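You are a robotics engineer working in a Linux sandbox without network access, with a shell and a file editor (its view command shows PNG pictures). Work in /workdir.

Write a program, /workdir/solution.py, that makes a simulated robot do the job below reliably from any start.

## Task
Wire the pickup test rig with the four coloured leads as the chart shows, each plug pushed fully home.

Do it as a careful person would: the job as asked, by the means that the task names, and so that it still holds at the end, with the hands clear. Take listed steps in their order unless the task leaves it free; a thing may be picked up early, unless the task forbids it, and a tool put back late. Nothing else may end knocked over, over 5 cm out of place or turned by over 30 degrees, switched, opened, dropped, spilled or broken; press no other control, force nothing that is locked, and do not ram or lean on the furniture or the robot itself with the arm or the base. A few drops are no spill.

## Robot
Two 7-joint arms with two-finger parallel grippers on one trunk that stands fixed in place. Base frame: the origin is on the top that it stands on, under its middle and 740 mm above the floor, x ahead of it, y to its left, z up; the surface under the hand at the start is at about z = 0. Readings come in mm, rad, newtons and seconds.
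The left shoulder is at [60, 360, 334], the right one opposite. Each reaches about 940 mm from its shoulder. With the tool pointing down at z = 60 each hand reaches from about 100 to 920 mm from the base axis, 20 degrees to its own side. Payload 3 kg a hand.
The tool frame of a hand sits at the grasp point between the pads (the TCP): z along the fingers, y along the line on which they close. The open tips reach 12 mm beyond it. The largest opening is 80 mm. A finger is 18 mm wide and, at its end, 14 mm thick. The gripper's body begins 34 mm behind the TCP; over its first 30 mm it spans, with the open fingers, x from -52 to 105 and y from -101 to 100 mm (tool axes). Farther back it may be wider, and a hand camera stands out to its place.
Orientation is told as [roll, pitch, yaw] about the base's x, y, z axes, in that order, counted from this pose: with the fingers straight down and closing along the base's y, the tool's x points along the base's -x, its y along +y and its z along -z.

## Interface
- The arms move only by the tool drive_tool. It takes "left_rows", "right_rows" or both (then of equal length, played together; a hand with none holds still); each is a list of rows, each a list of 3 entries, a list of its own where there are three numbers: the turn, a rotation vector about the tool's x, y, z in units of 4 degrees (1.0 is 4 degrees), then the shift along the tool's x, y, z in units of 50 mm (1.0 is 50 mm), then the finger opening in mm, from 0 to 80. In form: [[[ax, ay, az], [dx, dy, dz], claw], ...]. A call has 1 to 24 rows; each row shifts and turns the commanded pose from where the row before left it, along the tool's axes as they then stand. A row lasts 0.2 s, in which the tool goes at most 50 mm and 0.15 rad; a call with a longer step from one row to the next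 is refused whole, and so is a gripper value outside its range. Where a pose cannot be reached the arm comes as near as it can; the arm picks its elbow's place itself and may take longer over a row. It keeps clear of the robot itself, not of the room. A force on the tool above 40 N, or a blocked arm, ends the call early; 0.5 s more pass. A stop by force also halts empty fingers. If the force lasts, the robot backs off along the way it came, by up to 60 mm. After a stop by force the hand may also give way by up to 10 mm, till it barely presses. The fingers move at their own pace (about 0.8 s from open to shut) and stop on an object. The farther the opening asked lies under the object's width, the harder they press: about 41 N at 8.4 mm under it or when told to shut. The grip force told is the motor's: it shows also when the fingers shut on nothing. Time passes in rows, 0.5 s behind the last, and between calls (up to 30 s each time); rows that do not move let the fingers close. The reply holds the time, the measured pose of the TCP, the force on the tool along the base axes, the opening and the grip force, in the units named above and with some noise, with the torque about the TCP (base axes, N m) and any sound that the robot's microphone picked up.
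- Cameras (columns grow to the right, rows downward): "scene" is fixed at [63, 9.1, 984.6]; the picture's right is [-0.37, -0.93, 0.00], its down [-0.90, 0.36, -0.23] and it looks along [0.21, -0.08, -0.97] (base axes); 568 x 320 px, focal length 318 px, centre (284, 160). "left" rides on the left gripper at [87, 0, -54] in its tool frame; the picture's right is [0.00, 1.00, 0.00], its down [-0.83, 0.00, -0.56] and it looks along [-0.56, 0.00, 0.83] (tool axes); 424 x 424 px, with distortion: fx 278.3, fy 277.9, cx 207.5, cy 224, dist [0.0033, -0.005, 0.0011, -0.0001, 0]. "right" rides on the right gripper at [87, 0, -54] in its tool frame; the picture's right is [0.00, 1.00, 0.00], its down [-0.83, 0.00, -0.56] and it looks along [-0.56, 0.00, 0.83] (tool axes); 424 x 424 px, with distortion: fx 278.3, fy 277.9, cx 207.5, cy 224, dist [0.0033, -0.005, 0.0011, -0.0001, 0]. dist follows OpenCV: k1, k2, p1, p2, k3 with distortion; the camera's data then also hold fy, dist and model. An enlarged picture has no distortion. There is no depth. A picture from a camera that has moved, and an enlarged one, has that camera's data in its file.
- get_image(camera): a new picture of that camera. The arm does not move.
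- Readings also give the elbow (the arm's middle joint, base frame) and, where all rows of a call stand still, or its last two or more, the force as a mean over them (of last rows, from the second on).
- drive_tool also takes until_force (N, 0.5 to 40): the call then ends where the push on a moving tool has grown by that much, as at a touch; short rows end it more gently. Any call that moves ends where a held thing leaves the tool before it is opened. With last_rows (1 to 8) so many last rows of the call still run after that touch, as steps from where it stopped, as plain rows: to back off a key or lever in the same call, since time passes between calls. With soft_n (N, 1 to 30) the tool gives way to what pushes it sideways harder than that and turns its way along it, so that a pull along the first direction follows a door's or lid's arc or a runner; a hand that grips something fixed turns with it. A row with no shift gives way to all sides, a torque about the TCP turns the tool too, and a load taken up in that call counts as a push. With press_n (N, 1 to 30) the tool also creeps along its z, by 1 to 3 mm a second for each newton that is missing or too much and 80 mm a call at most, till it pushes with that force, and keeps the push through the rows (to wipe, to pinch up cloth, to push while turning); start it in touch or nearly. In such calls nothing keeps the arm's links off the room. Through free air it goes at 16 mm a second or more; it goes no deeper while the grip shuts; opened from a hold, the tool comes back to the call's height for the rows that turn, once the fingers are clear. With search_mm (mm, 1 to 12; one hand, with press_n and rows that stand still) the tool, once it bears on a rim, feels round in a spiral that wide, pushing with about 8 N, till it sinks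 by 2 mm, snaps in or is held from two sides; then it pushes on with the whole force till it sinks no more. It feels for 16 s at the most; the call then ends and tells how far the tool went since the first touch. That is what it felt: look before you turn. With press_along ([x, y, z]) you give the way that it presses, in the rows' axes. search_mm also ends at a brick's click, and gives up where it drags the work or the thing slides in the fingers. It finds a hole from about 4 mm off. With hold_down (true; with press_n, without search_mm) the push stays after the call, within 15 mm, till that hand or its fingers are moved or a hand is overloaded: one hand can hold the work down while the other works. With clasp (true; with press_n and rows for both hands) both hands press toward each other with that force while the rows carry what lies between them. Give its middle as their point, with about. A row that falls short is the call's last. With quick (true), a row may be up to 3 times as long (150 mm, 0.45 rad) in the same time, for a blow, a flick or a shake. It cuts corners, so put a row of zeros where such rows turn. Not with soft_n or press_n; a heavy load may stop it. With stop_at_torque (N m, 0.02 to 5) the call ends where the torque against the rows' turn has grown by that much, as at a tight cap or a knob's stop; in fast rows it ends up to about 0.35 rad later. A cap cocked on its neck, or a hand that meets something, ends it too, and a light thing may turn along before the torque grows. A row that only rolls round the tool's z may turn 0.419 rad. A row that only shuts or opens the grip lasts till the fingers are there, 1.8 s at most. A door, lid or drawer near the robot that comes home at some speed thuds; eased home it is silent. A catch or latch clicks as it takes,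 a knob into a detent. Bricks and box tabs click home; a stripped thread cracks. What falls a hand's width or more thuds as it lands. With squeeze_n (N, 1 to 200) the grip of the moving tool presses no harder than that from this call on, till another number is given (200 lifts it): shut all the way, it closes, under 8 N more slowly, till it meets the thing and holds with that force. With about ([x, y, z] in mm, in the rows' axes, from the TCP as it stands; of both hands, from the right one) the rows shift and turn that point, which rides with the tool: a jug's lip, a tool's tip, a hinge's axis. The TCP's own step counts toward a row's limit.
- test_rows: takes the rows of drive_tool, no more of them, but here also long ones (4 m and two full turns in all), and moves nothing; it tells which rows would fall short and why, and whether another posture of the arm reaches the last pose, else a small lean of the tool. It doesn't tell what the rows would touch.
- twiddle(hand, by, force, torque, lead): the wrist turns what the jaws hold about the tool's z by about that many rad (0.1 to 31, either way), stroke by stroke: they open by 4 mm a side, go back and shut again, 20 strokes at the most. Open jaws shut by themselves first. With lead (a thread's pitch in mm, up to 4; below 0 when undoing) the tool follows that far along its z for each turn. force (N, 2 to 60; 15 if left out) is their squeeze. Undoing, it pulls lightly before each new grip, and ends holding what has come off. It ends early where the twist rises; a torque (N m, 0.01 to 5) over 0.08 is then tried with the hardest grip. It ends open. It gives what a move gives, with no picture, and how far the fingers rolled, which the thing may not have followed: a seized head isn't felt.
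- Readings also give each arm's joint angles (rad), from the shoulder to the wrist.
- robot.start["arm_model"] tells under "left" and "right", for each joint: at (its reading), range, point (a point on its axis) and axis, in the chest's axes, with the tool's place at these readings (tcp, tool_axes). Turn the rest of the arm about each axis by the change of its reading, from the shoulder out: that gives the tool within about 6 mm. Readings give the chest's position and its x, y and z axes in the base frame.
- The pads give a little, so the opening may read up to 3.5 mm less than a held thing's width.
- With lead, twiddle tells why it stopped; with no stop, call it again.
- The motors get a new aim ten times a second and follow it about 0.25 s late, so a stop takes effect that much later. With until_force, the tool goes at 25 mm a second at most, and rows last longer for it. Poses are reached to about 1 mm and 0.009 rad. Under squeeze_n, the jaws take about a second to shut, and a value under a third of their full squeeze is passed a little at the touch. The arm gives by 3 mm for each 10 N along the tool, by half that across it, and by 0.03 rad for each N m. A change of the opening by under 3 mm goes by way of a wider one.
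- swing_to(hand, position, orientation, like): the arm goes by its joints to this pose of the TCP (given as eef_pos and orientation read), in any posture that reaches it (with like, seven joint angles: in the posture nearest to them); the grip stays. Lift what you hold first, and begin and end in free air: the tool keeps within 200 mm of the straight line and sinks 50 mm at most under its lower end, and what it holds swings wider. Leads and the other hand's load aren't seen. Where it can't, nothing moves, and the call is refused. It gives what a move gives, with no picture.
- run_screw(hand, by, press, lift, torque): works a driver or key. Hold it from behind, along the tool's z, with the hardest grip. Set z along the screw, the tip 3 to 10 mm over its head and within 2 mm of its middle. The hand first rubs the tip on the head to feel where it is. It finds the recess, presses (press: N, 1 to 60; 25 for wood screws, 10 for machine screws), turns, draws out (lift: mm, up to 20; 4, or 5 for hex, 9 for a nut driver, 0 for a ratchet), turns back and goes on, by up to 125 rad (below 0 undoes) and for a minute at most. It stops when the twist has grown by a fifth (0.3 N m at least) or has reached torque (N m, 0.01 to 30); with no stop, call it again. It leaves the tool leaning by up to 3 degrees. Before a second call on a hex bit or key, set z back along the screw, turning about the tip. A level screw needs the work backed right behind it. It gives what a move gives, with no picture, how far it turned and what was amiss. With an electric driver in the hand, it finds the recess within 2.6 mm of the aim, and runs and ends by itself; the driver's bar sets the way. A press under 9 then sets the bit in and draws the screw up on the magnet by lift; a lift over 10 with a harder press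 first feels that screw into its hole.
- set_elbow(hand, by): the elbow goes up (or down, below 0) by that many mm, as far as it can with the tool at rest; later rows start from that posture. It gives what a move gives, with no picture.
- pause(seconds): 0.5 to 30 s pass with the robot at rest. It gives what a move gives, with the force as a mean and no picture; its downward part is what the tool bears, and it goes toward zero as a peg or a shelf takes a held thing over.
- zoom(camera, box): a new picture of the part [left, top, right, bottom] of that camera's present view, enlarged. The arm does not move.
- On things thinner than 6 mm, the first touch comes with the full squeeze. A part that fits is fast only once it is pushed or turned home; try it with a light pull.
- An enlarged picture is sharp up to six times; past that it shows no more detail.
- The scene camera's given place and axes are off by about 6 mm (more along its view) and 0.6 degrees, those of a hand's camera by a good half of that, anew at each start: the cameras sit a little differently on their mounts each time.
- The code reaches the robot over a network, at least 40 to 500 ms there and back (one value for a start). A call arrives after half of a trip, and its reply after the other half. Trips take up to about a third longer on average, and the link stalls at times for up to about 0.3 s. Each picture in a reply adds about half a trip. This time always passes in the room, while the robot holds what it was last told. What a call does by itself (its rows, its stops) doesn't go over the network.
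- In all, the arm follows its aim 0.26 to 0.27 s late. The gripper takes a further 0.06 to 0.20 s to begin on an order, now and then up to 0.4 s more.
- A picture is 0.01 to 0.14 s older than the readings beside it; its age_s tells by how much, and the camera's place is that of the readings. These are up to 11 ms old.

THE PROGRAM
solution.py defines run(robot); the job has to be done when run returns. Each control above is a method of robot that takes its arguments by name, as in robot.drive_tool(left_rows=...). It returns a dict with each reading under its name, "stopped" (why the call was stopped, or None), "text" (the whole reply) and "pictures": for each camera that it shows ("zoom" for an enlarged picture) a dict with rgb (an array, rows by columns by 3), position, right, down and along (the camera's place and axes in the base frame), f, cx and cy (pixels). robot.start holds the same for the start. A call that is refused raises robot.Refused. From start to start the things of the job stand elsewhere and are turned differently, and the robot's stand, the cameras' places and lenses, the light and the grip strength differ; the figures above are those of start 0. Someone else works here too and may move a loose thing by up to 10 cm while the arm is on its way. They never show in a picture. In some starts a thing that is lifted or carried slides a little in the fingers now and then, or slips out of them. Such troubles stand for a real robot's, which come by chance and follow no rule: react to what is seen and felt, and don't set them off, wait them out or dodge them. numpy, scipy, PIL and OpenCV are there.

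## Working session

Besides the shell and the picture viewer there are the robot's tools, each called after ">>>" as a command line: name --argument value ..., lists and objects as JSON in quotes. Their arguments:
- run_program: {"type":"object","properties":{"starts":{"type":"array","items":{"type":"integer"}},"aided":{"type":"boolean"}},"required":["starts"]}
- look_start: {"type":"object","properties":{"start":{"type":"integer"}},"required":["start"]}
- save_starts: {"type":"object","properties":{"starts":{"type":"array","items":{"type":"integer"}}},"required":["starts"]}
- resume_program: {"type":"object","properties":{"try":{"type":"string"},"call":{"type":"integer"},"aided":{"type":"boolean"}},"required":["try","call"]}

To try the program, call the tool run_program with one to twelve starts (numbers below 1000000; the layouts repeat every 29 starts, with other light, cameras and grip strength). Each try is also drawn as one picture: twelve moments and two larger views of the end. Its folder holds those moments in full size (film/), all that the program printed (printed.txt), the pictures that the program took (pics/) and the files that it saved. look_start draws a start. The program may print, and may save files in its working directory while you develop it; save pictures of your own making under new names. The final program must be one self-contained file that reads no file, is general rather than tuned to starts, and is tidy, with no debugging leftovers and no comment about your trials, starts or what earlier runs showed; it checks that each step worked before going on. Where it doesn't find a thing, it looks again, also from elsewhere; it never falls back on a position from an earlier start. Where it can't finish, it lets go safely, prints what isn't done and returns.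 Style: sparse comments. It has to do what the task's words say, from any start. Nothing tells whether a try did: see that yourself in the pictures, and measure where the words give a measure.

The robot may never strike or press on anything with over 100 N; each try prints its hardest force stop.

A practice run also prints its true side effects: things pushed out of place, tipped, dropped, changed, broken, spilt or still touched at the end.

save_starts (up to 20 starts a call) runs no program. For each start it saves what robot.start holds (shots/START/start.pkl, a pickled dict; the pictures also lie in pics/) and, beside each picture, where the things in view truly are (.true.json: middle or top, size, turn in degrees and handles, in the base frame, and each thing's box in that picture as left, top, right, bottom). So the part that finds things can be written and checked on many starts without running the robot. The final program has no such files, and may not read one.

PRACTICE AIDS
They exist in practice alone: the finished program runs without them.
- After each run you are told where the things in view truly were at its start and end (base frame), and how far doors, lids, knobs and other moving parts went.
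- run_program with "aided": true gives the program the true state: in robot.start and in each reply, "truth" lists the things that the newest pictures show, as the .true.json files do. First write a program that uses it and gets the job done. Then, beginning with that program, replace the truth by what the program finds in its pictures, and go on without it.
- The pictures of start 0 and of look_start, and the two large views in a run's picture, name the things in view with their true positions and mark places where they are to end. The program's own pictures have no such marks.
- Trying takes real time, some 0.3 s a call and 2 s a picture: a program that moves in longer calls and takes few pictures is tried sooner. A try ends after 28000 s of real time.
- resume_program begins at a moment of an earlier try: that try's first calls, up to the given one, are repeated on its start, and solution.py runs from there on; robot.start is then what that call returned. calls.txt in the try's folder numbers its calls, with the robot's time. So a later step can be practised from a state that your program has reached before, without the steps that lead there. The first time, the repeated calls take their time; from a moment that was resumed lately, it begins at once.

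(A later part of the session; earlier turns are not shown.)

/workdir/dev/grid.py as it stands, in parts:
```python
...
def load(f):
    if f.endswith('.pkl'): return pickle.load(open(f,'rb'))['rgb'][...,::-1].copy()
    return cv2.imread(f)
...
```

```bash
cd /workdir && cat src/f_grasp.py src/g_job.py dev/debug.py dev/kin.py
```

```text
class Grasp:
    """A hand's pose on a lying plug, a given way along it."""

    def __init__(self, hand, plug, along, opening, way, skew, roll, lean):
        self.hand, self.plug, self.opening = hand, plug, opening
        self.setting = along, opening, way, skew, roll, lean
        heading = turn(Z, skew) @ unit(way * plug.axis * [1, 1, 0])
        self.yaw = np.degrees(np.arctan2(-heading[1], -heading[0]))
        self.axes = frame(-Z, heading) @ turn(X, roll) @ turn(Y, lean)
        held = plug.at(along)
        tips = np.array([[x, y, 11.8] for x in (-7, 7) for y in (-opening / 2 - 14, opening / 2 + 14)])
        floor = max(held[2] - BARREL_R, 0.0)
        depth = ((tips @ self.axes[2]).min() + held[2] - floor - 1.0) / self.axes[2, 2]
        self.tcp = held - depth * self.axes[:, 2]
        self.floor, self.depth = floor, depth

    def clearance(self, rig, others):
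        boxes = hand_boxes(self.opening)
        fingers, body = (self.tcp + surface_points(b, step) @ self.axes.T for b, step in ((boxes[:6], 4), (boxes[6:9], 9)))
        points = np.vstack([fingers, body])
        gaps = [rig.distance(points).min() - 1.5, body[:, 2].min() - 18, self.plug.distance(fingers).min() + 1]
        return min(gaps + [other.distance(points).min() for other in others])


def shaft_settings():
    for opening, skew, roll, lean in itertools.product((20, 14), (0, -12, 12, -24, 24), (0, -3, 3, -6, 6), (0, 10, -10)):
        yield abs(skew) / 6 + abs(roll) / 5 + abs(lean) / 5 + (opening < 20), (24, opening, 1, skew, roll, lean)


def barrel_settings():
    for opening, way, skew, roll, lean in itertools.product((26, 20), (1, -1), (0, -20, 20), (0, -5, 5, -10, 10),
                                                            (0, -15, 15, 30)):
        yield abs(skew) / 8 + abs(roll) / 5 + abs(lean) / 10 + (opening < 26), (-9, opening, way, skew, roll, lean)


WIRING = {"white": (7, 6), "yellow": (1, 5), "blue": (3, 2), "red": (0, 4)}


class Job:
    def __init__(self, robot):
        self.bot = Bot(robot)
        self.rig = None
        self.seated = {}

    def survey(self):
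        bot = self.bot
        for hand in bot.hands:
            tcp, axes = hand.pose
            hand.claw = 80.0
            hand.move((np.array([tcp[0] - 20, tcp[1], max(tcp[2], 380)]), axes))
        for hand in bot.hands:
            hand.park()
        views = []
        for hand in bot.hands:
            side = hand.side
            for x, y in ((400, -60 + 70 * side), (400, -60), (470, -60), (330, -60)):
                hand.move((np.array([x, y, 300.0]), upright(0, 34)))
                bot.rest()
                view = hand.look()
                table = view.sample(view.rgb, level_grid(np.arange(140.0, 320, 2), np.arange(y - 150.0, y + 150, 2), 0))
                hand.camera.grey = np.median(table.reshape(-1, 3), 0)
                rig = find_rig(view)
                if rig:
                    break
            else:
                raise Trouble("the rig was not found")
            views.append(view)
            for along, yaw, pitch, distance in ((-40, 35, 25, 175), (50, -40, -5, 190), (0, -95, 15, 170), (-50, -160, 15, 175)):
                target = rig.to_base([0, along + 30 * side, SOCKET_Z])
                hand.move(hand.aiming(target, distance, upright(yaw * side, pitch)))
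                bot.rest()
                views.append(hand.look(target, 105))
            hand.park()
        self.rig = calibrate(views, rig)
        if not self.rig:
            raise Trouble("the sockets were not seen well enough")

    def on_table(self, points):
        return self.rig.distance(points * [1, 1, 0] + BARREL_R * Z) > 2

    def standing(self):
        return [Plug(colour, self.rig.sockets[k] + BARREL_FRONT * Z, -Z) for k, colour in self.seated.items()]

    def find_plugs(self):
        """All loose plugs, as both parked hands see them."""
        self.bot.rest()
        views = [hand.look(np.array([260.0, self.rig.origin[1] + 40 * hand.side, 0]), 230) for hand in self.bot.hands]
        plugs = []
        for colour in WIRING:
            loose = 2 - list(self.seated.values()).count(colour)
            found = [plug for view in views for plug in lying_plugs(view, colour, self.on_table)] if loose else []
            found = [refine(plug, views, 2 * np.eye(3), [0.05 * np.cross(Z, plug.axis), 0.05 * Z]) for plug in found]
            kept = []
            for plug in sorted(found, key=lambda plug: -plug.score):
                if plug.score > 0.5 and all(np.linalg.norm(plug.at(-9) - other.at(-9)) > 10 for other in kept):
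                    kept.append(plug)
            plugs += kept[:loose]
        return plugs, views

    def plan_grasp(self, plug, plugs, settings):
        others = [other for other in plugs if other is not plug] + self.standing()
        options = []
        for (cost, setting), hand in itertools.product(list(settings), self.bot.hands):
            grasp = Grasp(hand, plug, *setting)
            yaw = (grasp.yaw * hand.side + 240) % 360 - 240
            room = hand.elbow_room(grasp.tcp, grasp.axes)
            if -170 < yaw < 20 and room > 228:
                options.append((cost + max(0, 270 - room) / 12 + abs(yaw + 90) / 60, grasp))
        options.sort(key=lambda option: option[0])
        rated, bound = [], np.inf
        for cost, grasp in options:
            if cost > bound:
                break
            gap = grasp.clearance(self.rig, others)
            if gap > 1:
                rated.append((cost + max(0, 4 - gap), grasp))
                bound = min(bound, rated[-1][0] + 6)
        failed = []
        for cost, grasp in sorted(rated, key=lambda option: option[0]):
            if len(failed) > 7:
                break
            if any(old.hand is grasp.hand and angle_between(old.axes, grasp.axes) < 8 for old in failed):
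                continue
            if grasp.hand.can_reach((grasp.tcp + 150 * Z, grasp.axes), (grasp.tcp, grasp.axes)):
                grasp.cost = cost
                return grasp
            failed.append(grasp)
        return None

    def pick(self, grasp, plugs, views):
        hand, plug = grasp.hand, grasp.plug
        hand.claw = float(grasp.opening)
        hand.move((grasp.tcp + 150 * Z, grasp.axes), (grasp.tcp + 60 * Z, grasp.axes))
        self.bot.rest()
        view = hand.look(plug.middle, 50)
        seen = refine(plug, [view], 2 * np.eye(3)[:2], [0.05 * np.cross(Z, plug.axis)])
        if seen.score < 0.4:
            raise Trouble("the plug is no longer there")
        seen = refine(seen, [view, view] + views, np.eye(3), [0.03 * np.cross(Z, plug.axis), 0.03 * Z])
        grasp = Grasp(hand, seen, *grasp.setting)
        hand.move((grasp.tcp + 16 * Z, grasp.axes), step=20)
        hand.settle()
        if hand.move((grasp.tcp - 4 * Z, grasp.axes), step=4, until_force=4):
            hand.shift(0.8 * Z)
        if hand.pose[0][2] > grasp.tcp[2] + 3:
            hand.shift(40 * Z)
            raise Trouble("the fingers came down on something")
        hand.set_claw(0)
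        low, high = (3.2, 7.2) if grasp.setting[0] > BARREL_FRONT else (10.5, 15)
        if not low < hand.gap < high:
            hand.set_claw(grasp.opening)
            hand.shift(40 * Z)
            raise Trouble("the fingers did not close on the plug")
        tcp, axes = hand.pose
        flat = np.array([1, 0, 1])
        return Plug(plug.colour, (seen.middle - tcp) @ axes * flat, seen.axis @ axes * flat)

    def hand_over(self, giver, held, y):
        taker, side = giver.other, giver.side
        lean = np.degrees(np.arcsin(held.axis[2]))
        swing = np.clip(-0.3 * (y * side + 50), -30, 0)
        axes = turn(Z, swing * side) @ turn(Y, 30) @ upright(-90 * side, -56 - swing / 4)
        place = np.array([self.rig.origin[0] - 130, y, 175])
        giver.move((giver.aim[0] + (130 - giver.aim[0][2]) * Z, giver.aim[1]), (place, axes), step=30)
        self.bot.rest()
        giver.look()
        tcp, axes = giver.pose
        plug = Plug(held.colour, tcp + axes @ held.middle, axes @ held.axis)
        approach = turn(axes[:, 1], -(23 - lean)) @ plug.axis
        axes = frame(approach, axes[:, 2])
        goal = plug.at(-18)
        taker.claw = 32.0
        taker.move((goal - 70 * approach, axes))
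        self.bot.rest()
        taker.look()
        taker.move((goal - 12 * approach, axes), step=20)
        taker.settle()
        taker.move((goal, axes), step=10)
        taker.set_claw(0)
        if not 10.5 < taker.gap < 15:
            raise Trouble("the plug was not handed over")
        self.bot.rest()
        tcp, axes = giver.pose
        plug = Plug(held.colour, tcp + axes @ held.middle, axes @ held.axis)
        tcp, axes = taker.pose
        flat = np.array([1, 0, 1])
        held = Plug(held.colour, (plug.middle - tcp) @ axes * flat, plug.axis @ axes * flat)
        giver.set_claw(30)
        giver.shift(-45 * giver.aim[1][:, 2], step=20)
        giver.claw = 80.0
        giver.move((np.array([420.0, 330 * side, 500]), upright(-110 * side)))
        giver.park()
        return held

    def insert(self, hand, held, k):
        socket = self.rig.sockets[k]
        axes = upright(self.rig.yaw, np.degrees(np.arctan2(-held.axis[0], held.axis[2])))
        offset = axes @ held.at(TIP)
        hand.move((socket - offset + [-80, 0, 60], axes), step=30)
        self.bot.rest()
        hand.look()
        hand.other.look(hand.pose[0] - 20 * Z, 50)
        hand.move((socket - offset + [0, 0, 20], axes), (socket - offset + [0, 0, 8], axes), step=20)
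        hand.settle(0.5)
        hand.look()
        down = (-Z @ axes).tolist()

        def depth():
            return socket[2] - (hand.pose[0] + offset)[2]

        hand.move((socket - offset - 30 * Z, axes), step=4, until_force=6)
        if depth() < 6:
            hand.drive(hand.still(10), press_n=15, search_mm=6, press_along=down)
        hand.drive(hand.still(5), press_n=22, press_along=down)
        hand.aim = hand.pose
        if depth() < 24:
            raise Trouble("the plug did not go in")
        hand.shift(1.0 * Z)
        hand.set_claw(26)
        hand.shift(-40 * axes[:, 2], step=20)
        hand.shift([0, 0, 200])
        self.seated[k] = held.colour
        hand.claw = 80.0
        hand.park()

    def wire(self, colour):
        plugs, views = self.find_plugs()
        mine = sorted((plug for plug in plugs if plug.colour == colour), key=lambda plug: -plug.middle[0])
        for plug in mine:
            grasp = self.plan_grasp(plug, plugs, shaft_settings())
            if grasp:
                break
        else:
            raise Trouble("no plug can be taken")
        giver = grasp.hand
        free = [k for k in WIRING[colour] if k not in self.seated]
        k = min(free, key=lambda k: SOCKET_Y[k] * giver.side)
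        held = self.pick(grasp, plugs, views)
        anchor = np.mean([self.rig.sockets[j][1] for j in WIRING[colour]])
        y = np.clip(anchor * giver.side, -140, -40) * giver.side
        held = self.hand_over(giver, held, y)
        self.insert(giver.other, held, k)

    def run(self):
        self.survey()
        for colour in WIRING:
            for _ in range(2):
                try:
                    self.wire(colour)
                except Trouble as trouble:
                    print(colour, trouble)
                    for hand in self.bot.hands:
                        hand.set_claw(30)
                        hand.park()


def run(robot):
    Job(robot).run()


# ---------------- development wrapper ----------------
import pickle, time, traceback, functools
np.set_printoptions(precision=1, suppress=True, linewidth=200)
LOG = open('log.txt', 'w'); DBG = dict(views=[], events=[], n=0, clock=0, truth=None)
def log(*a):
    print('%3d %5.1f' % (DBG['n'], DBG['clock']), *a, file=LOG); LOG.flush()
def show(v):
    if isinstance(v, Plug): return '<%s %s %s %.2f>' % (v.colour, v.middle, np.array2string(v.axis, precision=3), v.score)
    if isinstance(v, Grasp): return '<G %s %s %s>' % (v.hand.name, v.tcp, v.setting)
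    if isinstance(v, Hand): return v.name
    if isinstance(v, View): return 'v%d' % v.number
    if isinstance(v, (list, tuple)): return '[' + ' '.join(show(x) for x in v) + ']'
    if isinstance(v, float): return '%.1f' % v
    return str(v)[:90] if not hasattr(v, '__next__') else ''
class Spy:
    def __init__(s, robot): s._r = robot; s.start = robot.start; s.Refused = robot.Refused
    def __getattr__(s, name):
        def f(**kw):
            r = getattr(s._r, name)(**kw); DBG['n'] += 1; DBG['clock'] = r.get('clock', DBG['clock'])
            if name in ('zoom', 'get_image'): DBG['truth'] = r.get('truth')
            elif name == 'test_rows':
                if 'short' in r['text']: log('   test', r['text'][:130])
            else:
                extra = [l for l in r['text'].split('\n') if not l.startswith(('left_', 'right_', 'chest', 'clock'))]
                opts = {k: v for k, v in kw.items() if not k.endswith('_rows') and k not in ('press_along', 'like', 'orientation')}
                for h in ('left', 'right'):
                    if h + '_rows' in kw or kw.get('hand') == h:
                        log('     .', h[0], len(kw.get(h + '_rows', [])), opts or '', np.array(r[h + '_eef_pos']), 'F', np.array(r[h + '_force']),
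                            'g', r[h + '_finger_gap'], 'q', np.array(r[h + '_joint angles']), *extra)
            return r
        return f
def traced(cls, name, args=True):
    inner = getattr(cls, name)
    @functools.wraps(inner)
    def f(self, *a, **k):
        log('>', name, show([x for x in a if not isinstance(x, list)]) if args else '')
        try: r = inner(self, *a, **k)
        except Trouble as t: log('!!', name, t); raise
        if r is not None: log('<', name, show(r))
        return r
    setattr(cls, name, f)
for _n in dir(Job):
    if _n in TRACE if 'TRACE' in globals() else (not _n.startswith('_') and _n not in ('run', 'on_table', 'standing') and callable(getattr(Job, _n))): traced(Job, _n)
_look = Hand.look
def look(self, *a, **k):
    v = _look(self, *a, **k); v.number = DBG['n']
    import sys
    tag = sys._getframe(1).f_code.co_name
    if tag.startswith('<'): tag = sys._getframe(2).f_code.co_name
    T = DBG['truth']; T = T.get('things', T) if isinstance(T, dict) else T
    plugs = [(t['name'].split()[0], t['centre'], t.get('tilt')) for t in T or [] if 'plug' in t['name']]
    DBG['views'].append(dict(n=v.number, tag=tag, hand=self.name, f=v.f, centre=v.centre, hands=v.hands, truth=plugs))
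    log('   look', self.name, tag, 'x%.1f' % (v.f / self.camera.f))
    return v
Hand.look = look
def run(robot):
    job = Job(Spy(robot)); t0 = time.time()
    try:
        globals().get('main', Job.run)(job)
    except Exception:
        traceback.print_exc(file=LOG); print(traceback.format_exc()[-400:])
    finally:
        rig = job.rig
        pickle.dump(dict(views=DBG['views'], events=DBG['events'], rig=rig and (*rig.origin[:2], rig.yaw),
                         cams={h.name: vars(h.camera) for h in job.bot.hands}), open('dbg.pkl', 'wb'))
        log('real', round(time.time() - t0)); LOG.close()
import numpy as np, pickle
from base import *
def skew(a): return np.array([[0,-a[2],a[1]],[a[2],0,-a[0]],[-a[1],a[0],0]])
class Arm:
    def __init__(s,start,h):
        m=start['arm_model'][h]; C=np.array(start['chest axes']).T; c=np.array(start['chest position'])
        s.at=np.array(m['at']); s.lo,s.hi=np.array(m['range']).T
        s.pt=np.array(m['point'])@C.T+c; s.ax=np.array(m['axis'])@C.T; s.ax/=np.linalg.norm(s.ax,axis=1)[:,None]
        s.tcp=C@np.array(m['tcp'])+c; s.R=C@np.array(m['tool_axes']).T
        s.K=[skew(a) for a in s.ax]; s.K2=[k@k for k in s.K]
    def fk(s,q):
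        R=np.eye(3); t=np.zeros(3); P=[];A=[]
        for i in range(7):
            P.append(R@s.pt[i]+t); A.append(R@s.ax[i]); d=q[i]-s.at[i]
            E=np.eye(3)+np.sin(d)*s.K[i]+(1-np.cos(d))*s.K2[i]
            t=t+R@(s.pt[i]-E@s.pt[i]); R=R@E
        return R@s.tcp+t,R@s.R,np.array(P),np.array(A)
    def ik(s,p,R,q,fix=None,it=60):
        q=np.array(q,float)
        for _ in range(it):
            p0,Ra,P,A=s.fk(q)
            e=np.r_[(p-p0)/300,Rot.from_matrix(R@Ra.T).as_rotvec()]
            if np.abs(e).max()<2e-4: return q
            J=np.vstack([np.cross(A,p0-P).T/300,A.T])
            if fix is not None: J[:,fix]=0
            d=J.T@np.linalg.solve(J@J.T+1e-4*np.eye(6),e)
            q=np.clip(q+d*min(1,0.4/np.abs(d).max()),s.lo,s.hi)
        return None

def axrot(a,t):
    K=skew(a); t=np.asarray(t)[...,None,None]
    return np.eye(3)+np.sin(t)*K+(1-np.cos(t))*(K@K)
def ang(a,u,v):
    u=u-(u@a)[...,None]*a; v=v-(v@a)[...,None]*a
    return np.arctan2(np.cross(u,v)@a,(u*v).sum(-1))
def two(a,b,u,v,sg):
    # rot(a,t1) rot(b,t2) u = v, a perpendicular to b
    al=v@a; be=u@b; g2=(u*u).sum(-1)-al**2-be**2
    z=al[...,None]*a+be[...,None]*b+sg*np.sqrt(np.where(g2<0,np.nan,g2))[...,None]*np.cross(a,b)
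    return ang(a,z,v),ang(b,u,z)
mv=lambda M,v:(M@v[...,None])[...,0]
def allik(s,p,R,n=60):
    q7=np.linspace(s.lo[6],s.hi[6],n); S=s.pt[0]; W=s.pt[4]; A=s.ax
    Rt=R@s.R.T; E7=axrot(A[6],-(q7-s.at[6]))
    R6=Rt@E7; w=p+mv(Rt,s.pt[6]+mv(E7,W-s.pt[6])-s.tcp)
    u=W-s.pt[3]; v=S-s.pt[3]; d2=((w-S)**2).sum(-1)
    c=(u@u+v@v-d2)/(2*np.linalg.norm(u)*np.linalg.norm(v)); c=np.where(np.abs(c)>1,np.nan,c)
    out=[]
    for s4 in (1,-1):
        t4=ang(A[3],u,v)+s4*np.arccos(c); E4=axrot(A[3],t4)
        s4v=s.pt[3]+mv(E4.transpose(0,2,1),v)-W; s6v=mv(R6.transpose(0,2,1),S-w)
        for s5 in (1,-1):
            t5,t6=two(A[4],A[5],s6v,s4v,s5)
            R3=R6@(E4@axrot(A[4],t5)@axrot(A[5],t6)).transpose(0,2,1)
            for s2 in (1,-1):
                t1,t2=two(A[0],A[1],np.tile(A[2],(n,1)),mv(R3,A[2]),s2)
                E3=(axrot(A[0],t1)@axrot(A[1],t2)).transpose(0,2,1)@R3
                t3=ang(A[2],np.tile(A[3],(n,1)),mv(E3,A[3]))
                q=np.stack([t1,t2,t3,t4,t5,t6,q7-s.at[6]],1)+s.at
                q=(q-s.lo+1e-9)%(2*np.pi)+s.lo-1e-9
                out.append(q[np.all(q<=s.hi+1e-6,1)])
    return np.vstack(out)
def segd(a,b,c,d,n=8):
    t=np.linspace(0,1,n)[:,None]; P=a+(b-a)*t
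    e=d-c; k=np.clip((P-c)@e/(e@e+1e-9),0,1)[:,None]
    return np.linalg.norm(P-c-k*e,axis=1).min()
def caps(s,q):
    p,R,P,A=s.fk(q)
    T=lambda *v:p+R@np.array(v,float)
    fore0=P[4]+A[4]*np.sign(A[4]@(P[3]-P[4]))*384
    return dict(up=(P[0],P[2],65),elb=(P[3]-A[3]*55,P[3]+A[3]*55,62),fore=(fore0,P[4],60),wr=(P[4]-A[5]*40,P[4]+A[5]*40,55),
      l6=(P[4],P[6],55),l7=(T(0,0,-260),T(0,0,-130),48),hand=(T(0,-75,-65),T(0,75,-65),32),cam=(T(94,0,-67),T(40,0,-90),19))
def clear(s,q):
    c=caps(s,q); S=s.pt[0]; p,R,P,A=s.fk(q); res={}
    O=S*[1,-1,1]
    for k,(a,b,r) in c.items():
        res[k+'-post']=min(segd(a,b,np.array([10,0,0.]),np.array([10,0,1000.]))-r-25,segd(a,b,np.array([20,0,0.]),np.array([40,0,90.]))-r-45)
        res[k+'-wall']=min(a[1],b[1])-r+540
        if k not in('up','elb'):
            res[k+'-own']=min(segd(a,b,S*[1,1,0],S)-r-75,segd(a,b,S-A[1]*55,S+A[1]*55)-r-65)
            res[k+'-oth']=segd(a,b,O*[1,1,0],O)-r-100
        if k in('wr','l6','l7','hand','cam'): res[k+'-up']=segd(a,b,P[0],P[2])-r-60
        if k in('elb','fore','wr','l6','l7'): res[k+'-tab']=min(a[2],b[2])-r-20
    k=min(res,key=res.get); return res[k],k
def best(s,p,R,n=60):
    Q=allik(s,np.array(p,float),R,n); b=None
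    for q in Q:
        m=np.minimum(q-s.lo,s.hi-q).min()
        if b is not None and m*200<b[0]: continue
        c,k=clear(s,q); sc=min(m*200,c)
        if b is None or sc>b[0]: b=(sc,q,round(m,2),round(c),k)
    return b
```

```bash
cd /workdir && ls runs/012_start0 runs/012_start0/film; ls runs/012_start0/pics | head -50; sed -e 's/The joints allow.*//' runs/012_start0/log.txt | cut -c1-190 | sed -n 1,130p
```

```text
runs/012_start0:
calls.txt
dbg.pkl
film
film.png
log.txt
pics
printed.txt
solution.py

runs/012_start0/film:
00_0s.png
01_26s.png
02_57s.png
03_79s.png
04_102s.png
05_130s.png
06_165s.png
07_210s.png
08_274s.png
09_324s.png
10_407s.png
11_506s.png
000_left.json
000_left.png
000_right.json
000_right.png
000_scene.json
000_scene.png
010_zoom.json
010_zoom.png
014_zoom.json
014_zoom.png
017_zoom.json
017_zoom.png
021_zoom.json
021_zoom.png
024_zoom.json
024_zoom.png
029_zoom.json
029_zoom.png
033_zoom.json
033_zoom.png
036_zoom.json
036_zoom.png
040_zoom.json
040_zoom.png
043_zoom.json
043_zoom.png
048_zoom.json
048_zoom.png
049_zoom.json
049_zoom.png
055_zoom.json
055_zoom.png
067_zoom.json
067_zoom.png
070_zoom.json
070_zoom.png
088_zoom.json
088_zoom.png
089_zoom.json
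089_zoom.png
099_zoom.json
099_zoom.png
108_zoom.json
108_zoom.png
109_zoom.json
109_zoom.png
114_zoom.json
114_zoom.png
125_zoom.json
125_zoom.png
  0   0.0 > survey []
  1   1.0      . l 2  [581.5  90.9 380. ] F [-0.8 -0.9 -0.2] g 80.3 q [ 0.4  0.1  0.1  1.8 -0.   1.2  0.5] left joints allow a turn about the tool's z of: [4.014, -1.571]
  2   1.8      . r 1  [ 455.  -342.4  379.4] F [-0.5 -0.3 -0.2] g 79.8 q [ 0.  -0.5  0.   2.5  0.   1.2  0. ] right joints allow a turn about the tool's z of: [2.967, -4.712]
  3   5.2      . l 14  [420.4 328.8 500.8] F [ 0.  -0.4  0.1] g 80.3 q [ 0.5 -0.6 -0.3  2.2 -0.2  1.5 -1.7] left joints allow a turn about the tool's z of: [3.142, -5.236]
  4   9.5      . r 14  [ 421.8 -331.1  493.5] F [ 0.4 -0.6  0.7] g 79.8 q [ 0.4 -0.6 -0.2  2.2 -0.1  1.5 -1.6] right joints allow a turn about the tool's z of: [5.061, -3.142] the right fore
  5  10.7      . r 0 {'hand': 'right', 'position': [420.0, -330.0, 500.0]} [ 420.  -330.1  499.8] F [0.8 0.4 0.3] g 79.8 q [ 0.1 -0.6 -0.   2.2 -0.   1.5 -1.8] stops so far: 1
  6  14.3      . l 15  [400.3   9.2 301.2] F [ 0.   0.4 -0.1] g 80.3 q [0.4 0.1 0.2 2.  0.3 1.5 0.6] left joints allow a turn about the tool's z of: [4.189, -1.396] stops so far: 1
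  8  15.4    look left survey x1.0
  9  18.6      . l 5  [433.7 -70.5 135.4] F [ 0.3 -0.8  0.1] g 80.3 q [0.5 0.4 0.2 2.1 0.5 0.8 1. ] left joints allow a turn about the tool's z of: [5.585, -1.047] stops so far: 1
 11  19.7    look left survey x1.3
 12  22.5      . l 10  [389.8  25.5 147.9] F [ 0.1 -0.7  0.1] g 80.3 q [ 0.5  0.1  0.2  2.6 -0.1  0.4  0.1] left joints allow a turn about the tool's z of: [3.84, -1.92] stops so far: 1
 14  23.5    look left survey x1.4
 15  25.8      . l 8  [413.1 -55.9 133.3] F [-0.6  0.1 -0.8] g 80.3 q [ 0.6  0.4  0.3  2.1 -0.4  0.9 -0.5] left joints allow a turn about the tool's z of: [3.491, -3.316] stops so far: 1
 17  26.9    look left survey x1.2
 18  29.4      . l 9  [403.  -97.9 137.7] F [ 0.  -0.2  0.7] g 80.3 q [ 0.5  0.4  0.4  2.1 -0.7  0.7 -1.3] left joints allow a turn about the tool's z of: [2.443, -4.363] stops so far: 1
 20  30.5    look left survey x1.3
 21  33.9      . l 13  [420.  329.7 501.4] F [-0.3 -0.5  0.6] g 80.3 q [ 0.2 -0.6 -0.1  2.2 -0.   1.5 -1.8] left joints allow a turn about the tool's z of: [3.142, -5.236] stops so far: 1
 22  37.5      . r 15  [ 399.7 -129.1  298.3] F [-0.5  0.4  0. ] g 79.8 q [-0.  -0.1  0.5  2.2  0.3  1.6  0.4] right joints allow a turn about the tool's z of: [1.571, -4.014] stops so far: 
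 24  38.6    look right survey x1.0
 25  41.9      . r 5  [ 436.6 -153.9  132. ] F [-0.4 -0.3 -0.7] g 79.8 q [-0.1  0.2  0.5  2.5  0.4  0.8  0.7] right joints allow a turn about the tool's z of: [1.396, -5.236] stops so far: 1
 27  43.0    look right survey x1.3
 28  45.7      . r 10  [392.1 -65.2 146.1] F [0.3 0.3 0.1] g 79.8 q [ 0.1  0.   0.6  2.6 -0.   0.4  0.1] right joints allow a turn about the tool's z of: [1.92, -3.665] stops so far: 1
 30  46.7    look right survey x1.4
 31  49.0      . r 8  [412.2 -84.3 129.7] F [0.5 0.2 0.7] g 79.8 q [ 0.1  0.2  0.6  2.4 -0.5  0.8 -0.6] right joints allow a turn about the tool's z of: [2.618, -3.491] stops so far: 1
 33  50.1    look right survey x1.2
 34  52.6      . r 9  [ 401.7 -143.4  135.4] F [-1.2  0.   0.5] g 79.8 q [-0.  -0.   0.6  2.8 -0.6  0.3 -1.6] right joints allow a turn about the tool's z of: [5.061, -1.92] stops so far: 1
 36  53.7    look right survey x1.3
 37  56.5      . r 10  [ 420.8 -330.8  500. ] F [ 0.1 -0.9  0.2] g 79.8 q [-0.1 -0.6  0.1  2.2  0.1  1.5 -1.9] right joints allow a turn about the tool's z of: [5.236, -3.142] stops so far: 
 37  56.5 > wire [white]
 37  56.5 > find_plugs []
 39  61.6    look left find_plugs x2.4
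 40  61.6    look right find_plugs x2.1
 40  61.6 < find_plugs [[<white [ 282.6 -230.1    9.5] [-0.159  0.987 -0.027] 0.74> <white [ 315.4 -228.4    8.3] [ 0.191  0.978 -0.088] 0.69> <yellow [278.   22.3   7. ] [-0.292 -0.948 -0.1
 40  61.6 > plan_grasp [<white [ 315.4 -228.4    8.3] [ 0.191  0.978 -0.088] 0.69> ]
 41  61.6 < plan_grasp <G left [ 319.6 -204.9   14. ] (24, 20, 1, 0, -3, 0)>
 41  61.6 > pick [<G left [ 319.6 -204.9   14. ] (24, 20, 1, 0, -3, 0)>]
 42  78.2      . l 18  [ 319.7 -206.6   73.2] F [-0.3 -0.1  0.8] g 19.4 q [ 0.7  0.7  0.5  1.9 -0.5  0.6 -0.2] left joints allow a turn about the tool's z of: [3.665, -3.142] stops so far: 1
 44  79.2    look left pick x2.4
 45  81.0      . l 3  [ 321.5 -206.9   31.3] F [0.3 0.3 0.7] g 19.4 q [ 0.7  0.8  0.4  1.9 -0.6  0.6 -0.3] left joints allow a turn about the tool's z of: [3.665, -3.142] stops so far: 1
 47  82.9      . l 1  [ 321.7 -204.1   31.4] F [ 0.1 -0.1  0.4] g 19.4 q [ 0.7  0.7  0.4  1.9 -0.6  0.6 -0.3] left joints allow a turn about the tool's z of: [3.665, -3.142] stops so far: 1
 49  85.8      . l 5 {'until_force': 4} [ 322.2 -203.9   13.7] F [0.  0.1 1.2] g 19.4 q [ 0.7  0.8  0.4  1.9 -0.6  0.6 -0.3] left joints allow a turn about the tool's z of: [3.665, -3.142] s
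 50  86.6      . l 1  [ 322.  -204.    14.5] F [0.1 0.7 1. ] g 19.4 q [ 0.7  0.8  0.4  1.9 -0.6  0.6 -0.3] left joints allow a turn about the tool's z of: [3.665, -3.142] stops so far: 1
 51  87.8      . l 1  [ 322.  -204.    14.4] F [ 0.  -0.2 -0.1] g 4.9 q [ 0.7  0.8  0.4  1.9 -0.6  0.6 -0.3] left joints allow a turn about the tool's z of: [3.665, -3.142] stops so far: 1
 51  87.8 < pick <white [-24.7  -0.    5.6] [ 1.    -0.     0.027] 0.00>
 51  87.8 > hand_over [left <white [-24.7  -0.    5.6] [ 1.    -0.     0.027] 0.00> -140.0]
 52  91.0      . l 13  [ 280.4 -141.7  174.5] F [-0.2 -0.1 -0.2] g 4.8 q [-0.4  1.1  1.3  2.6 -0.  -0.2 -0.8] left joints allow a turn about the tool's z of: [5.585, -5.585] stops so far: 1
 54  92.1    look left hand_over x1.0
 55  94.2      . r 7  [ 332.6 -182.4  261.3] F [ 0.1 -0.7  0.8] g 31.7 q [ 0.  -0.4  0.3  2.6  0.5  1.4 -1.4] right joints allow a turn about the tool's z of: [4.014, -2.269] stops so far: 1
 57  95.2    look right hand_over x1.0
 58  96.5      . r 3  [ 306.  -173.8  212.4] F [ 0.5 -0.6  0.5] g 31.7 q [ 0.1 -0.3  0.4  2.7  0.5  1.2 -1.4] right joints allow a turn about the tool's z of: [3.84, -2.269] stops so far: 1
 60  98.4      . r 1  [ 302.  -172.   212.7] F [ 0.7 -0.4 -0.5] g 31.7 q [ 0.1 -0.3  0.4  2.7  0.5  1.2 -1.4] right joints allow a turn about the tool's z of: [3.84, -2.269] stops so far: 1
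 62 100.5      . r 2  [ 296.2 -170.3  202.4] F [-0.3 -1.3  0.2] g 31.7 q [ 0.1 -0.3  0.4  2.7  0.5  1.2 -1.4] right joints allow a turn about the tool's z of: [3.84, -2.269] stops so far: 1
 63 101.7      . r 1  [ 296.4 -170.4  202.4] F [ 0.7  0.2 -1. ] g 13.3 q [ 0.1 -0.3  0.4  2.7  0.5  1.2 -1.4] right joints allow a turn about the tool's z of: [3.84, -2.269] stops so far: 1
 65 103.7      . l 1  [ 280.8 -140.8  174.5] F [ 0.9 -0.1  0. ] g 29.7 q [-0.4  1.1  1.3  2.6 -0.  -0.2 -0.8] left joints allow a turn about the tool's z of: [5.585, -5.585] stops so far: 1
 66 104.9      . l 3  [ 292.8 -103.9  197.5] F [-0.2  0.6  0.4] g 29.7 q [-0.6  1.1  1.4  2.7 -0.1 -0.1 -0.8] left joints allow a turn about the tool's z of: [4.014, -4.014] stops so far: 1
 67 108.1      . l 13  [420.7 328.8 500.6] F [ 0.1 -0.1  0. ] g 79.5 q [-1.8  1.   2.4  2.2 -0.6  1.8 -1.2] left joints allow a turn about the tool's z of: [3.142, -3.665] stops so far: 1
 68 113.1      . l 0 {'hand': 'left', 'position': [420.0, 330.0, 500.0]} [419.5 329.8 499.9] F [-0.4  0.1  0.5] g 79.5 q [ 0.1 -0.6 -0.   2.2 -0.   1.5 -1.8] stops so far: 1
 68 113.1 < hand_over <white [-7.2 -0.  16.5] [-0.369  0.     0.929] 0.00>
 68 113.1 > insert [right <white [-7.2 -0.  16.5] [-0.369  0.     0.929] 0.00> 7]
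 69 116.1      . r 12  [ 327.6 -290.7  158.4] F [0.5 1.2 0.4] g 13.3 q [-0.3 -0.3  0.6  2.8  0.3  1.  -0. ] right joints allow a turn about the tool's z of: [2.618, -3.84] stops so far: 1
 71 117.1    look right insert x1.0
 72 117.1    look left insert x6.0
 73 119.2      . r 6  [ 407.4 -291.5  106.7] F [-0.2 -0.8  0.2] g 13.3 q [-0.4  0.1  0.6  2.6  0.   0.8  0.2] right joints allow a turn about the tool's z of: [1.92, -4.538] stops so far: 1
 75 121.0      . r 1  [ 409.4 -290.1  107.6] F [ 0.3 -0.2 -1.2] g 13.3 q [-0.4  0.1  0.6  2.6  0.   0.8  0.2] right joints allow a turn about the tool's z of: [1.92, -4.538] stops so far: 1
 77 122.9      . r 1  [ 409.  -288.6  107.3] F [ 0.1 -0.4  0.4] g 13.3 q [-0.4  0.1  0.6  2.6  0.   0.8  0.2] right joints allow a turn about the tool's z of: [1.92, -4.538] stops so far: 1
 79 124.8      . r 1  [ 409.7 -289.9  107.1] F [-0.1  0.   0.3] g 13.3 q [-0.4  0.1  0.6  2.6  0.   0.8  0.2] right joints allow a turn about the tool's z of: [1.92, -4.538] stops so far: 1
 81 125.8    look right insert x1.0
 82 128.0      . r 10 {'until_force': 6} [ 410.  -290.1   86.6] F [ 1.7 -0.5  0.5] g 13.3 q [-0.4  0.2  0.5  2.6 -0.   0.8  0.2] right joints allow a turn about the tool's z of: [1.92, -4.53
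 83 129.6      . r 5 {'press_n': 22} [ 410.4 -289.6   77.6] F [-1.1 -2.1 11.6] g 13.3 q [-0.4  0.2  0.5  2.6 -0.1  0.7  0.2] right joints allow a turn about the tool's z of: [1.92, -4.538] s
 83 129.6 !! insert the plug did not go in
 83 129.6 !! wire the plug did not go in
 84 130.8      . l 1  [419.3 330.1 500.1] F [ 0.2 -0.3 -0.4] g 30.3 q [ 0.1 -0.6 -0.   2.2 -0.   1.5 -1.8] left joints allow a turn about the tool's z of: [3.142, -5.236] stops so far: 1
 85 132.2      . r 1  [ 410.5 -289.6   77.4] F [ 0.4  0.3 -0.1] g 30.3 q [-0.4  0.2  0.5  2.6 -0.1  0.8  0.2] right joints allow a turn about the tool's z of: [1.92, -4.538] stops so far: 1
 86 136.3      . r 17  [ 415.3 -330.9  495.4] F [ 0.   0.1 -0.1] g 30.3 q [-0.  -0.6  0.1  2.2  0.   1.5 -1.9] right joints allow a turn about the tool's z of: [5.236, -2.967] stops so far: 
 86 136.3 > wire [white]
 86 136.3 > find_plugs []
 88 137.3    look left find_plugs x2.4
 89 137.3    look right find_plugs x2.1
 89 137.3 < find_plugs [[<white [ 292.3 -226.6   12.6] [-0.188  0.98  -0.071] 0.80> <white [  74.6 -291.3    6.7] [ 0.553 -0.833 -0.011] 0.59> <yellow [278.8  22.7   9.6] [-0.285 -0.953 -0.1
 89 137.3 > plan_grasp [<white [ 292.3 -226.6   12.6] [-0.188  0.98  -0.071] 0.80> ]
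 90 137.3 < plan_grasp <G left [ 287.8 -203.1   16.7] (24, 20, 1, 0, 0, 0)>
 90 137.3 > pick [<G left [ 287.8 -203.1   16.7] (24, 20, 1, 0, 0, 0)>]
 91 152.6      . l 17  [ 288.7 -203.7   76.7] F [-0.3  0.3 -0.4] g 20.2 q [ 0.6  0.7  0.6  2.  -0.6  0.7  0.2] left joints allow a turn about the tool's z of: [4.014, -2.793] stops so far: 1
 93 153.7    look left pick x2.4
 94 155.5      . l 3  [ 289.7 -202.3   34.2] F [-0.2  0.  -0.2] g 20.2 q [ 0.7  0.7  0.5  1.9 -0.6  0.6  0.2] left joints allow a turn about the tool's z of: [4.014, -2.793] stops so far: 1
 96 157.3      . l 1  [ 287.8 -202.5   34.6] F [-1.3 -0.3  0.2] g 20.2 q [ 0.7  0.7  0.5  1.9 -0.6  0.6  0.2] left joints allow a turn about the tool's z of: [4.014, -2.793] stops so far: 1
 98 160.0      . l 5 {'until_force': 4} [ 286.7 -202.8   13.7] F [ 0.2 -0.2  0.2] g 20.2 q [ 0.7  0.8  0.5  1.9 -0.6  0.6  0.2] left joints allow a turn about the tool's z of: [4.014, -2.793
 99 161.0      . l 1  [ 286.5 -202.5   13.6] F [ 0.3 -0.1 -0.5] g 4.9 q [ 0.7  0.8  0.5  1.9 -0.6  0.6  0.2] left joints allow a turn about the tool's z of: [4.014, -2.793] stops so far: 1
 99 161.0 < pick <white [-23.8   0.    1.2] [1.    0.    0.002] 0.00>
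 99 161.0 > hand_over [left <white [-23.8   0.    1.2] [1.    0.    0.002] 0.00> -140.0]
100 164.0      . l 12  [ 278.9 -140.5  175.3] F [ 0.   0.1 -1.1] g 4.9 q [-0.4  1.1  1.2  2.5 -0.4 -0.2 -0.4] left joints allow a turn about the tool's z of: [5.585, -5.585] stops so far: 1
102 165.1    look left hand_over x1.0
103 167.2      . r 7  [ 328.8 -177.5  259.2] F [ 0.  -0.3 -0.3] g 32.1 q [ 0.1 -0.4  0.3  2.6  0.5  1.3 -1.4] right joints allow a turn about the tool's z of: [4.014, -2.269] stops so far: 1
105 168.3    look right hand_over x1.0
106 169.6      . r 3  [ 300.9 -166.6  209.8] F [ 0.7  0.1 -0.2] g 32.1 q [ 0.1 -0.3  0.4  2.7  0.5  1.2 -1.4] right joints allow a turn about the tool's z of: [3.84, -2.269] stops so far: 1
108 171.4      . r 1  [ 301.1 -167.9  214.5] F [-0.3 -0.4 -0.1] g 32.1 q [ 0.1 -0.3  0.3  2.7  0.5  1.2 -1.4] right joints allow a turn about the tool's z of: [3.84, -2.269] stops so far: 1
110 173.5      . r 2  [ 294.  -166.   204.6] F [ 0.7 -0.3 -1. ] g 32.1 q [ 0.1 -0.3  0.4  2.7  0.6  1.2 -1.4] right joints allow a turn about the tool's z of: [3.84, -2.269] stops so far: 1
111 174.7      . r 1  [ 294.5 -166.1  204.4] F [ 2.6 -0.3 -0.1] g 13.1 q [ 0.1 -0.3  0.4  2.7  0.6  1.2 -1.4] right joints allow a turn about the tool's z of: [3.84, -2.269] stops so far: 1
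113 176.9      . l 1  [ 278.9 -140.9  174.9] F [-0.5  0.5 -0.5] g 29.7 q [-0.4  1.1  1.2  2.6 -0.4 -0.2 -0.4] left joints allow a turn about the tool's z of: [5.585, -5.585] stops so far: 1
114 178.2      . l 3  [ 290.9 -104.4  197.1] F [ 0.7 -0.7  0.2] g 29.7 q [-0.5  1.1  1.3  2.6 -0.5 -0.1 -0.4] left joints allow a turn about the tool's z of: [4.014, -4.014] stops so far: 1
115 181.4      . l 13  [420.6 328.1 502.1] F [0.  0.  0.3] g 79.8 q [-1.6  1.1  2.4  2.1 -0.7  1.9 -1.1] left joints allow a turn about the tool's z of: [3.142, -3.665] stops so far: 1
116 186.1      . l 0 {'hand': 'left', 'position': [420.0, 330.0, 500.0]} [420.  329.8 500.1] F [ 0.1 -0.2  0.3] g 79.8 q [ 0.1 -0.6 -0.   2.2 -0.   1.5 -1.8] stops so far: 1
116 186.1 < hand_over <white [-7.9 -0.  16.9] [-0.385 -0.     0.923] 0.00>
116 186.1 > insert [right <white [-7.9 -0.  16.9] [-0.385 -0.     0.923] 0.00> 7]
117 189.2      . r 12  [ 327.3 -292.3  160.6] F [ 0.4 -0.9 -0.5] g 13.2 q [-0.3 -0.3  0.5  2.8  0.3  1.  -0. ] right joints allow a turn about the tool's z of: [2.618, -3.84] stops so far: 1
119 190.2    look right insert x1.0
120 190.2    look left insert x6.0
121 192.2      . r 6  [ 405.8 -292.9  107.4] F [-4.5 -2.1  2.5] g 13.2 q [-0.4  0.1  0.5  2.6  0.   0.8  0.2] right joints allow a turn about the tool's z of: [1.92, -3.84] stops so far: 1
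123 194.1      . r 1  [ 407.  -291.6  107.5] F [-9.9 -7.3  6.6] g 13.2 q [-0.4  0.1  0.5  2.6  0.   0.9  0.2] right joints allow a turn about the tool's z of: [1.92, -3.84] stops so far: 1
125 195.9      . r 1  [ 408.2 -291.   107.6] F [-14.3  -9.2   7.1] g 13.2 q [-0.4  0.1  0.5  2.6  0.   0.8  0.2] right joints allow a turn about the tool's z of: [1.92, -3.84] stops so far: 
127 197.8      . r 1  [ 408.9 -289.1  107.8] F [-11.6  -5.4   5.8] g 13.1 q [-0.4  0.1  0.5  2.6  0.   0.8  0.1] right joints allow a turn about the tool's z of: [1.92, -4.538] stops so far:
129 199.7      . r 1  [ 409.4 -289.   107.9] F [-11.   -0.8   8.9] g 12.8 q [-0.4  0.1  0.5  2.6  0.   0.8  0.1] right joints allow a turn about the tool's z of: [1.92, -3.84] stops so far: 
130 199.7    look right insert x1.0
131 200.8      . r 10 {'until_force': 6} [ 409.8 -289.1  107.8] F [-4.8 -2.5  2.2] g 12.6 q [-0.4  0.1  0.5  2.6  0.   0.8  0.2] right joints allow a turn about the tool's z of: [1.92, -3.84
132 209.5      . r 10 {'press_n': 15, 'search_mm': 6} [ 406.9 -288.5  100.8] F [ 0.1 -0.6  0.3] g 12.6 q [-0.4  0.1  0.5  2.6  0.   0.8  0.2] right joints allow a turn about the tool's z of:
133 211.1      . r 5 {'press_n': 22} [ 408.2 -288.4   99.7] F [-5.  -1.5 22.8] g 12.6 q [-0.4  0.1  0.5  2.6  0.   0.8  0.2] right joints allow a turn about the tool's z of: [1.92, -4.538] s
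133 211.1 !! insert the plug did not go in
133 211.1 !! wire the plug did not go in
134 212.5      . l 1  [419.7 329.9 500.2] F [-0.3  0.6  0.1] g 29.8 q [ 0.1 -0.6 -0.   2.2 -0.   1.5 -1.8] left joints allow a turn about the tool's z of: [3.142, -5.236] stops so far: 1
135 214.4      . r 1  [ 408.  -288.5  100. ] F [ 0.8 -0.4  0.9] g 30.1 q [-0.4  0.1  0.5  2.6  0.   0.8  0.2] right joints allow a turn about the tool's z of: [1.92, -4.538] stops so far: 1
136 218.2      . r 16  [ 416.7 -329.5  493.1] F [ 0.3 -0.1  0.1] g 30.0 q [-0.  -0.6  0.1  2.3  0.   1.5 -1.9] right joints allow a turn about the tool's z of: [5.061, -2.967] stops so far: 
136 218.2 > wire [yellow]
136 218.2 > find_plugs []
138 219.2    look left find_plugs x2.4
139 219.2    look right find_plugs x2.1
139 219.2 < find_plugs [[<white [  77.2 -290.5    6.8] [ 0.538 -0.843 -0.013] 0.59> <white [ 328.6 -257.     5.8] [-0.492  0.87  -0.017] 0.55> <yellow [317.7  12.5   9.7] [-0.253 -0.965 -0.0
139 219.2 > plan_grasp [<yellow [317.7  12.5   9.7] [-0.253 -0.965 -0.068] 0.70> ]
140 219.2 < plan_grasp <G right [311.3 -10.5  15.1] (24, 20, 1, 0, 3, 0)>
140 219.2 > pick [<G right [311.3 -10.5  15.1] (24, 20, 1, 0, 3, 0)>]
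141 233.2      . r 13  [307.6 -12.8  68.8] F [0.2 0.1 0.4] g 20.3 q [ 0.1  0.4  0.8  2.6 -0.8  0.4  0.3] right joints allow a turn about the tool's z of: [3.142, -4.189] stops so far: 1
```

```bash
cd /workdir && cat dev/t4.py dev/base.py dev/m1.py; python3 -c "
import pickle,numpy as np
s=pickle.load(open('shots/0/start.pkl','rb'))
print(s.keys()); print(s['arm_model'])"
```

```text
import sys,pickle,numpy as np,itertools
sys.path.insert(0,'dev')
from kin import *
np.set_printoptions(precision=2,suppress=True,linewidth=170)
st=pickle.load(open('shots/0/start.pkl','rb'))
arms={h:Arm(st,h) for h in('left','right')}
print(arms['left'].lo,arms['left'].hi)
def frame(z,x):
    z=np.array(z,float); z/=np.linalg.norm(z); x=np.array(x,float); x=x-z*(x@z); x/=np.linalg.norm(x)
    return np.column_stack([x,np.cross(z,x),z])
def nat(h,p,R):
    Q=allik(arms[h],np.array(p,float),R,120)
    Q=Q[(np.abs(Q[:,2])<0.45)&(np.abs(Q[:,1])<1.2)&(Q[:,5]>0)&(Q[:,3]>0.5)&(np.abs(Q[:,0])<1.8)]
    if not len(Q): return None
    return Q[np.argmin(np.abs(Q[:,2]))]
PTS=np.array([[x,y,z] for x in(-23,23) for y in(-101,-50,0,50,101) for z in(-36,)]+[[112,y,-50] for y in(-13,13)]+[[-52,0,-44],[0,0,12]],float)
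def cfg(sg,H,a,psi,rho):
    M=Rz(psi)@Ry(rho); a=np.radians(a); e=a+np.radians(23)
    u=M@[0,sg*np.cos(a),-np.sin(a)]; zA=M@[0,-sg*np.sin(a),-np.cos(a)]; zB=M@[0,sg*np.cos(e),-np.sin(e)]
    return u,frame(zA,u),frame(zB,zA)
if __name__=='__main__':
  for A,B,sg in(('right','left',-1),('left','right',1)):
    for hx,hz in((230,190),(280,190)):
      for hy in(-160,-100,-40,20,80):
        H=np.array([hx,hy,hz],float); best=None
        for a,psi,rho in itertools.product((5,20,35,50,62),(-30,-15,0,15,30),(0,15,30)):
            u,RA,RB=cfg(sg,H,a,psi,rho); G=H+5.5*RA[:,2]-45*u
            P=np.vstack([H+PTS@RA.T,G+PTS@RB.T]); over=P[P[:,0]>hx+130-30]
            low=over[:,2].min() if len(over) else 999
            if low<140: continue
            qs=[nat(A,H,RA),nat(B,G-50*RB[:,2],RB)]
            if any(q is None for q in qs): continue
            c=max(max(q[3]-2.7,(0.6-q[5])*.5,(-3.3-q[6]),q[6]-1.7) for q in qs)
            if best is None or c<best[0]: best=(round(c,2),a,psi,rho,round(low),qs[0],qs[1])
        print(A,H,best)
import numpy as np, cv2, pickle
from scipy.spatial.transform import Rotation as Rot
R0 = np.diag([-1., 1., -1.])
def rot(v): return Rot.from_rotvec(v).as_matrix()
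def Rz(a): return rot([0,0,np.radians(a)])
def Ry(a): return rot([0,np.radians(a),0])
def Rx(a): return rot([np.radians(a),0,0])
class Bot:
    def __init__(s, robot):
        s.r = robot; s.last = robot.start; s.grip={h: min(80,robot.start[h+'_finger_gap']) for h in ('left','right')}; s.n=0
    def pose(s, h):
        return np.array(s.last[h+'_eef_pos'],float), Rot.from_euler('xyz', s.last[h+'_orientation']).as_matrix() @ R0
    def rows(s, h, p, R, step=45, turn=0.14, n=None):
        p0, Ra = s.pose(h)
        w = Rot.from_matrix(Ra.T @ R).as_rotvec(); d = np.asarray(p,float)-p0
        n = n or max(1, int(np.ceil(max(np.linalg.norm(d)/step, np.linalg.norm(w)/turn))))
        out=[]
        for i in range(n):
            Ri = Ra @ rot(w*i/n)
            out.append([list(np.degrees(w/n)/4), list(Ri.T @ d/n/50), s.grip[h]])
        return out
    def move(s, h, p, R, step=45, turn=0.14, **kw):
        rows = s.rows(h,p,R,step,turn)
        for i in range(0,len(rows),24):
            s.last = s.r.drive_tool(**{h+'_rows': rows[i:i+24]}, **kw)
            if s.last['stopped']: print('STOP', s.last['stopped']); break
        q,Q = s.pose(h)
        print('move',h,np.round(p,1),'err',np.round(q-p,1),np.round(np.degrees(Rot.from_matrix(Q@R.T).as_rotvec()),2),'q',s.last[h+'_joint angles'],'F',s.last[h+'_force'],'t',s.last['clock'])
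        return s.last
    def claw(s,h,g,**kw):
        s.grip[h]=g
        s.last = s.r.drive_tool(**{h+'_rows': [[[0,0,0],[0,0,0],g]]}, **kw)
        print('claw',g,s.last[h+'_finger_gap'],s.last[h+'_grip_force'],s.last[h+'_force'])
    def keep(s,name,pic):
        pickle.dump(pic,open(name+'.pkl','wb')); return pic
    def img(s,c,name):
        return s.keep(name,s.r.get_image(camera=c)['pictures'][c])
    def zoom(s,c,box,name):
        W,H=(568,320) if c=='scene' else (424,424)
        l,t,r,b=box; dx=max(0,-l)-max(0,r-W); dy=max(0,-t)-max(0,b-H); box=[l+dx,t+dy,r+dx,b+dy]
        return s.keep(name,s.r.zoom(camera=c,box=[int(b) for b in box])['pictures']['zoom'])
def project(pic,P):
    d=np.asarray(P,float)-pic['position']; z=d@pic['along']
    return np.stack([pic['cx']+pic['f']*(d@pic['right'])/z, pic['cy']+pic.get('fy',pic['f'])*(d@pic['down'])/z],-1)
def ray(pic,uv):
    uv=np.asarray(uv,float)
    return pic['along']+((uv[...,0]-pic['cx'])/pic['f'])[...,None]*pic['right']+((uv[...,1]-pic['cy'])/pic.get('fy',pic['f']))[...,None]*pic['down']
def onz(pic,uv,z):
    r=ray(pic,uv); return pic['position']+r*((z-pic['position'][2])/r[...,2])[...,None]
def main(job):
    bot=job.bot
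    for hand in bot.hands:
        tcp,axes=hand.pose; hand.claw=80.
        hand.move((np.array([tcp[0]-20,tcp[1],380]),axes))
    bot.left.move((np.array([420.,330,400]),upright()))
    r=bot.right
    for p,R in (([400,-250,420],upright(90,70)),([400,-200,350],upright(90,60)),([300,-200,400],upright(60,75))):
        r.move((np.array(p,float),R)); bot.rest(); r.look()
    r.move((np.array([450.,-340,380]),upright()))
    l=bot.left
    for p,R in (([420,60,420],upright(90,90)),([330,60,450],upright(75,100))):
        l.move((np.array(p,float),R)); bot.rest(); l.look()
dict_keys(['stopped', 'text', 'clock', 'left_eef_pos', 'left_orientation', 'left_force', 'left_ft_torque', 'left_finger_gap', 'left_grip_force', 'left_joint angles', 'left_elbow', 'right_eef_pos', 'right_orientation', 'right_force', 'right_ft_torque', 'right_finger_gap', 'right_grip_force', 'right_joint angles', 'right_elbow', 'chest position', 'chest axes', 'pictures', 'arm_model'])
{'left': {'at': [0.39689, 0.18186, 0.06754, 1.87972, -0.01396, 1.08053, 0.47002], 'range': [[-2.86234, 2.86234], [-1.72788, 1.72788], [-2.86234, 2.86234], [0.10472, 3.03687], [-2.86234, 2.86234], [-0.57596, 3.12414], [-3.64774, 2.07694]], 'point': [[60.0, 360.0, 0.0], [60.0, 360.0, 0.0], [112.7, 337.9, 310.8], [185.2, 301.5, 295.9], [522.4, 131.5, 187.8], [522.4, 131.5, 187.8], [600.9, 91.7, 80.8]], 'axis': [[0.0, 0.0, -1.0], [0.3865, 0.9223, 0.0], [-0.1669, 0.0699, -0.9835], [0.4469, 0.8945, -0.0122], [-0.7865, 0.3994, 0.471], [0.4528, 0.8916, 0.0001], [0.0001, -0.0001, 1.0]], 'slides': [False, False, False, False, False, False, False], 'tcp': [600.9, 91.7, -19.2], 'tool_axes': [[-1.0, -0.0002, 0.0001], [-0.0002, 1.0, 0.0001], [-0.0001, 0.0001, -1.0]]}, 'right': {'at': [0.04503, -0.41888, -0.00105, 2.45411, -0.00052, 1.10654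, 0.04398], 'range': [[-2.86234, 2.86234], [-1.72788, 1.72788], [-2.86234, 2.86234], [0.10472, 3.03687], [-2.86234, 2.86234], [-0.57596, 3.12414], [-3.64774, 2.07694]], 'point': [[60.0, -360.0, 0.0], [60.0, -360.0, 0.0], [-68.4, -365.8, 288.7], [6.9, -362.5, 322.3], [386.8, -345.7, 224.1], [386.8, -345.7, 224.1], [474.7, -341.8, 117.1]], 'axis': [[0.0, 0.0, 1.0], [-0.0451, 0.999, 0.0], [-0.4064, -0.0183, 0.9135], [-0.0442, 0.999, 0.0004], [0.8932, 0.0397, -0.4478], [-0.0444, 0.999, -0.0001], [-0.0001, -0.0001, -1.0]], 'slides': [False, False, False, False, False, False, False], 'tcp': [474.7, -341.8, 17.1], 'tool_axes': [[-1.0, -0.0004, 0.0001], [-0.0004, 1.0, -0.0001], [-0.0001, -0.0001, -1.0]]}}
```

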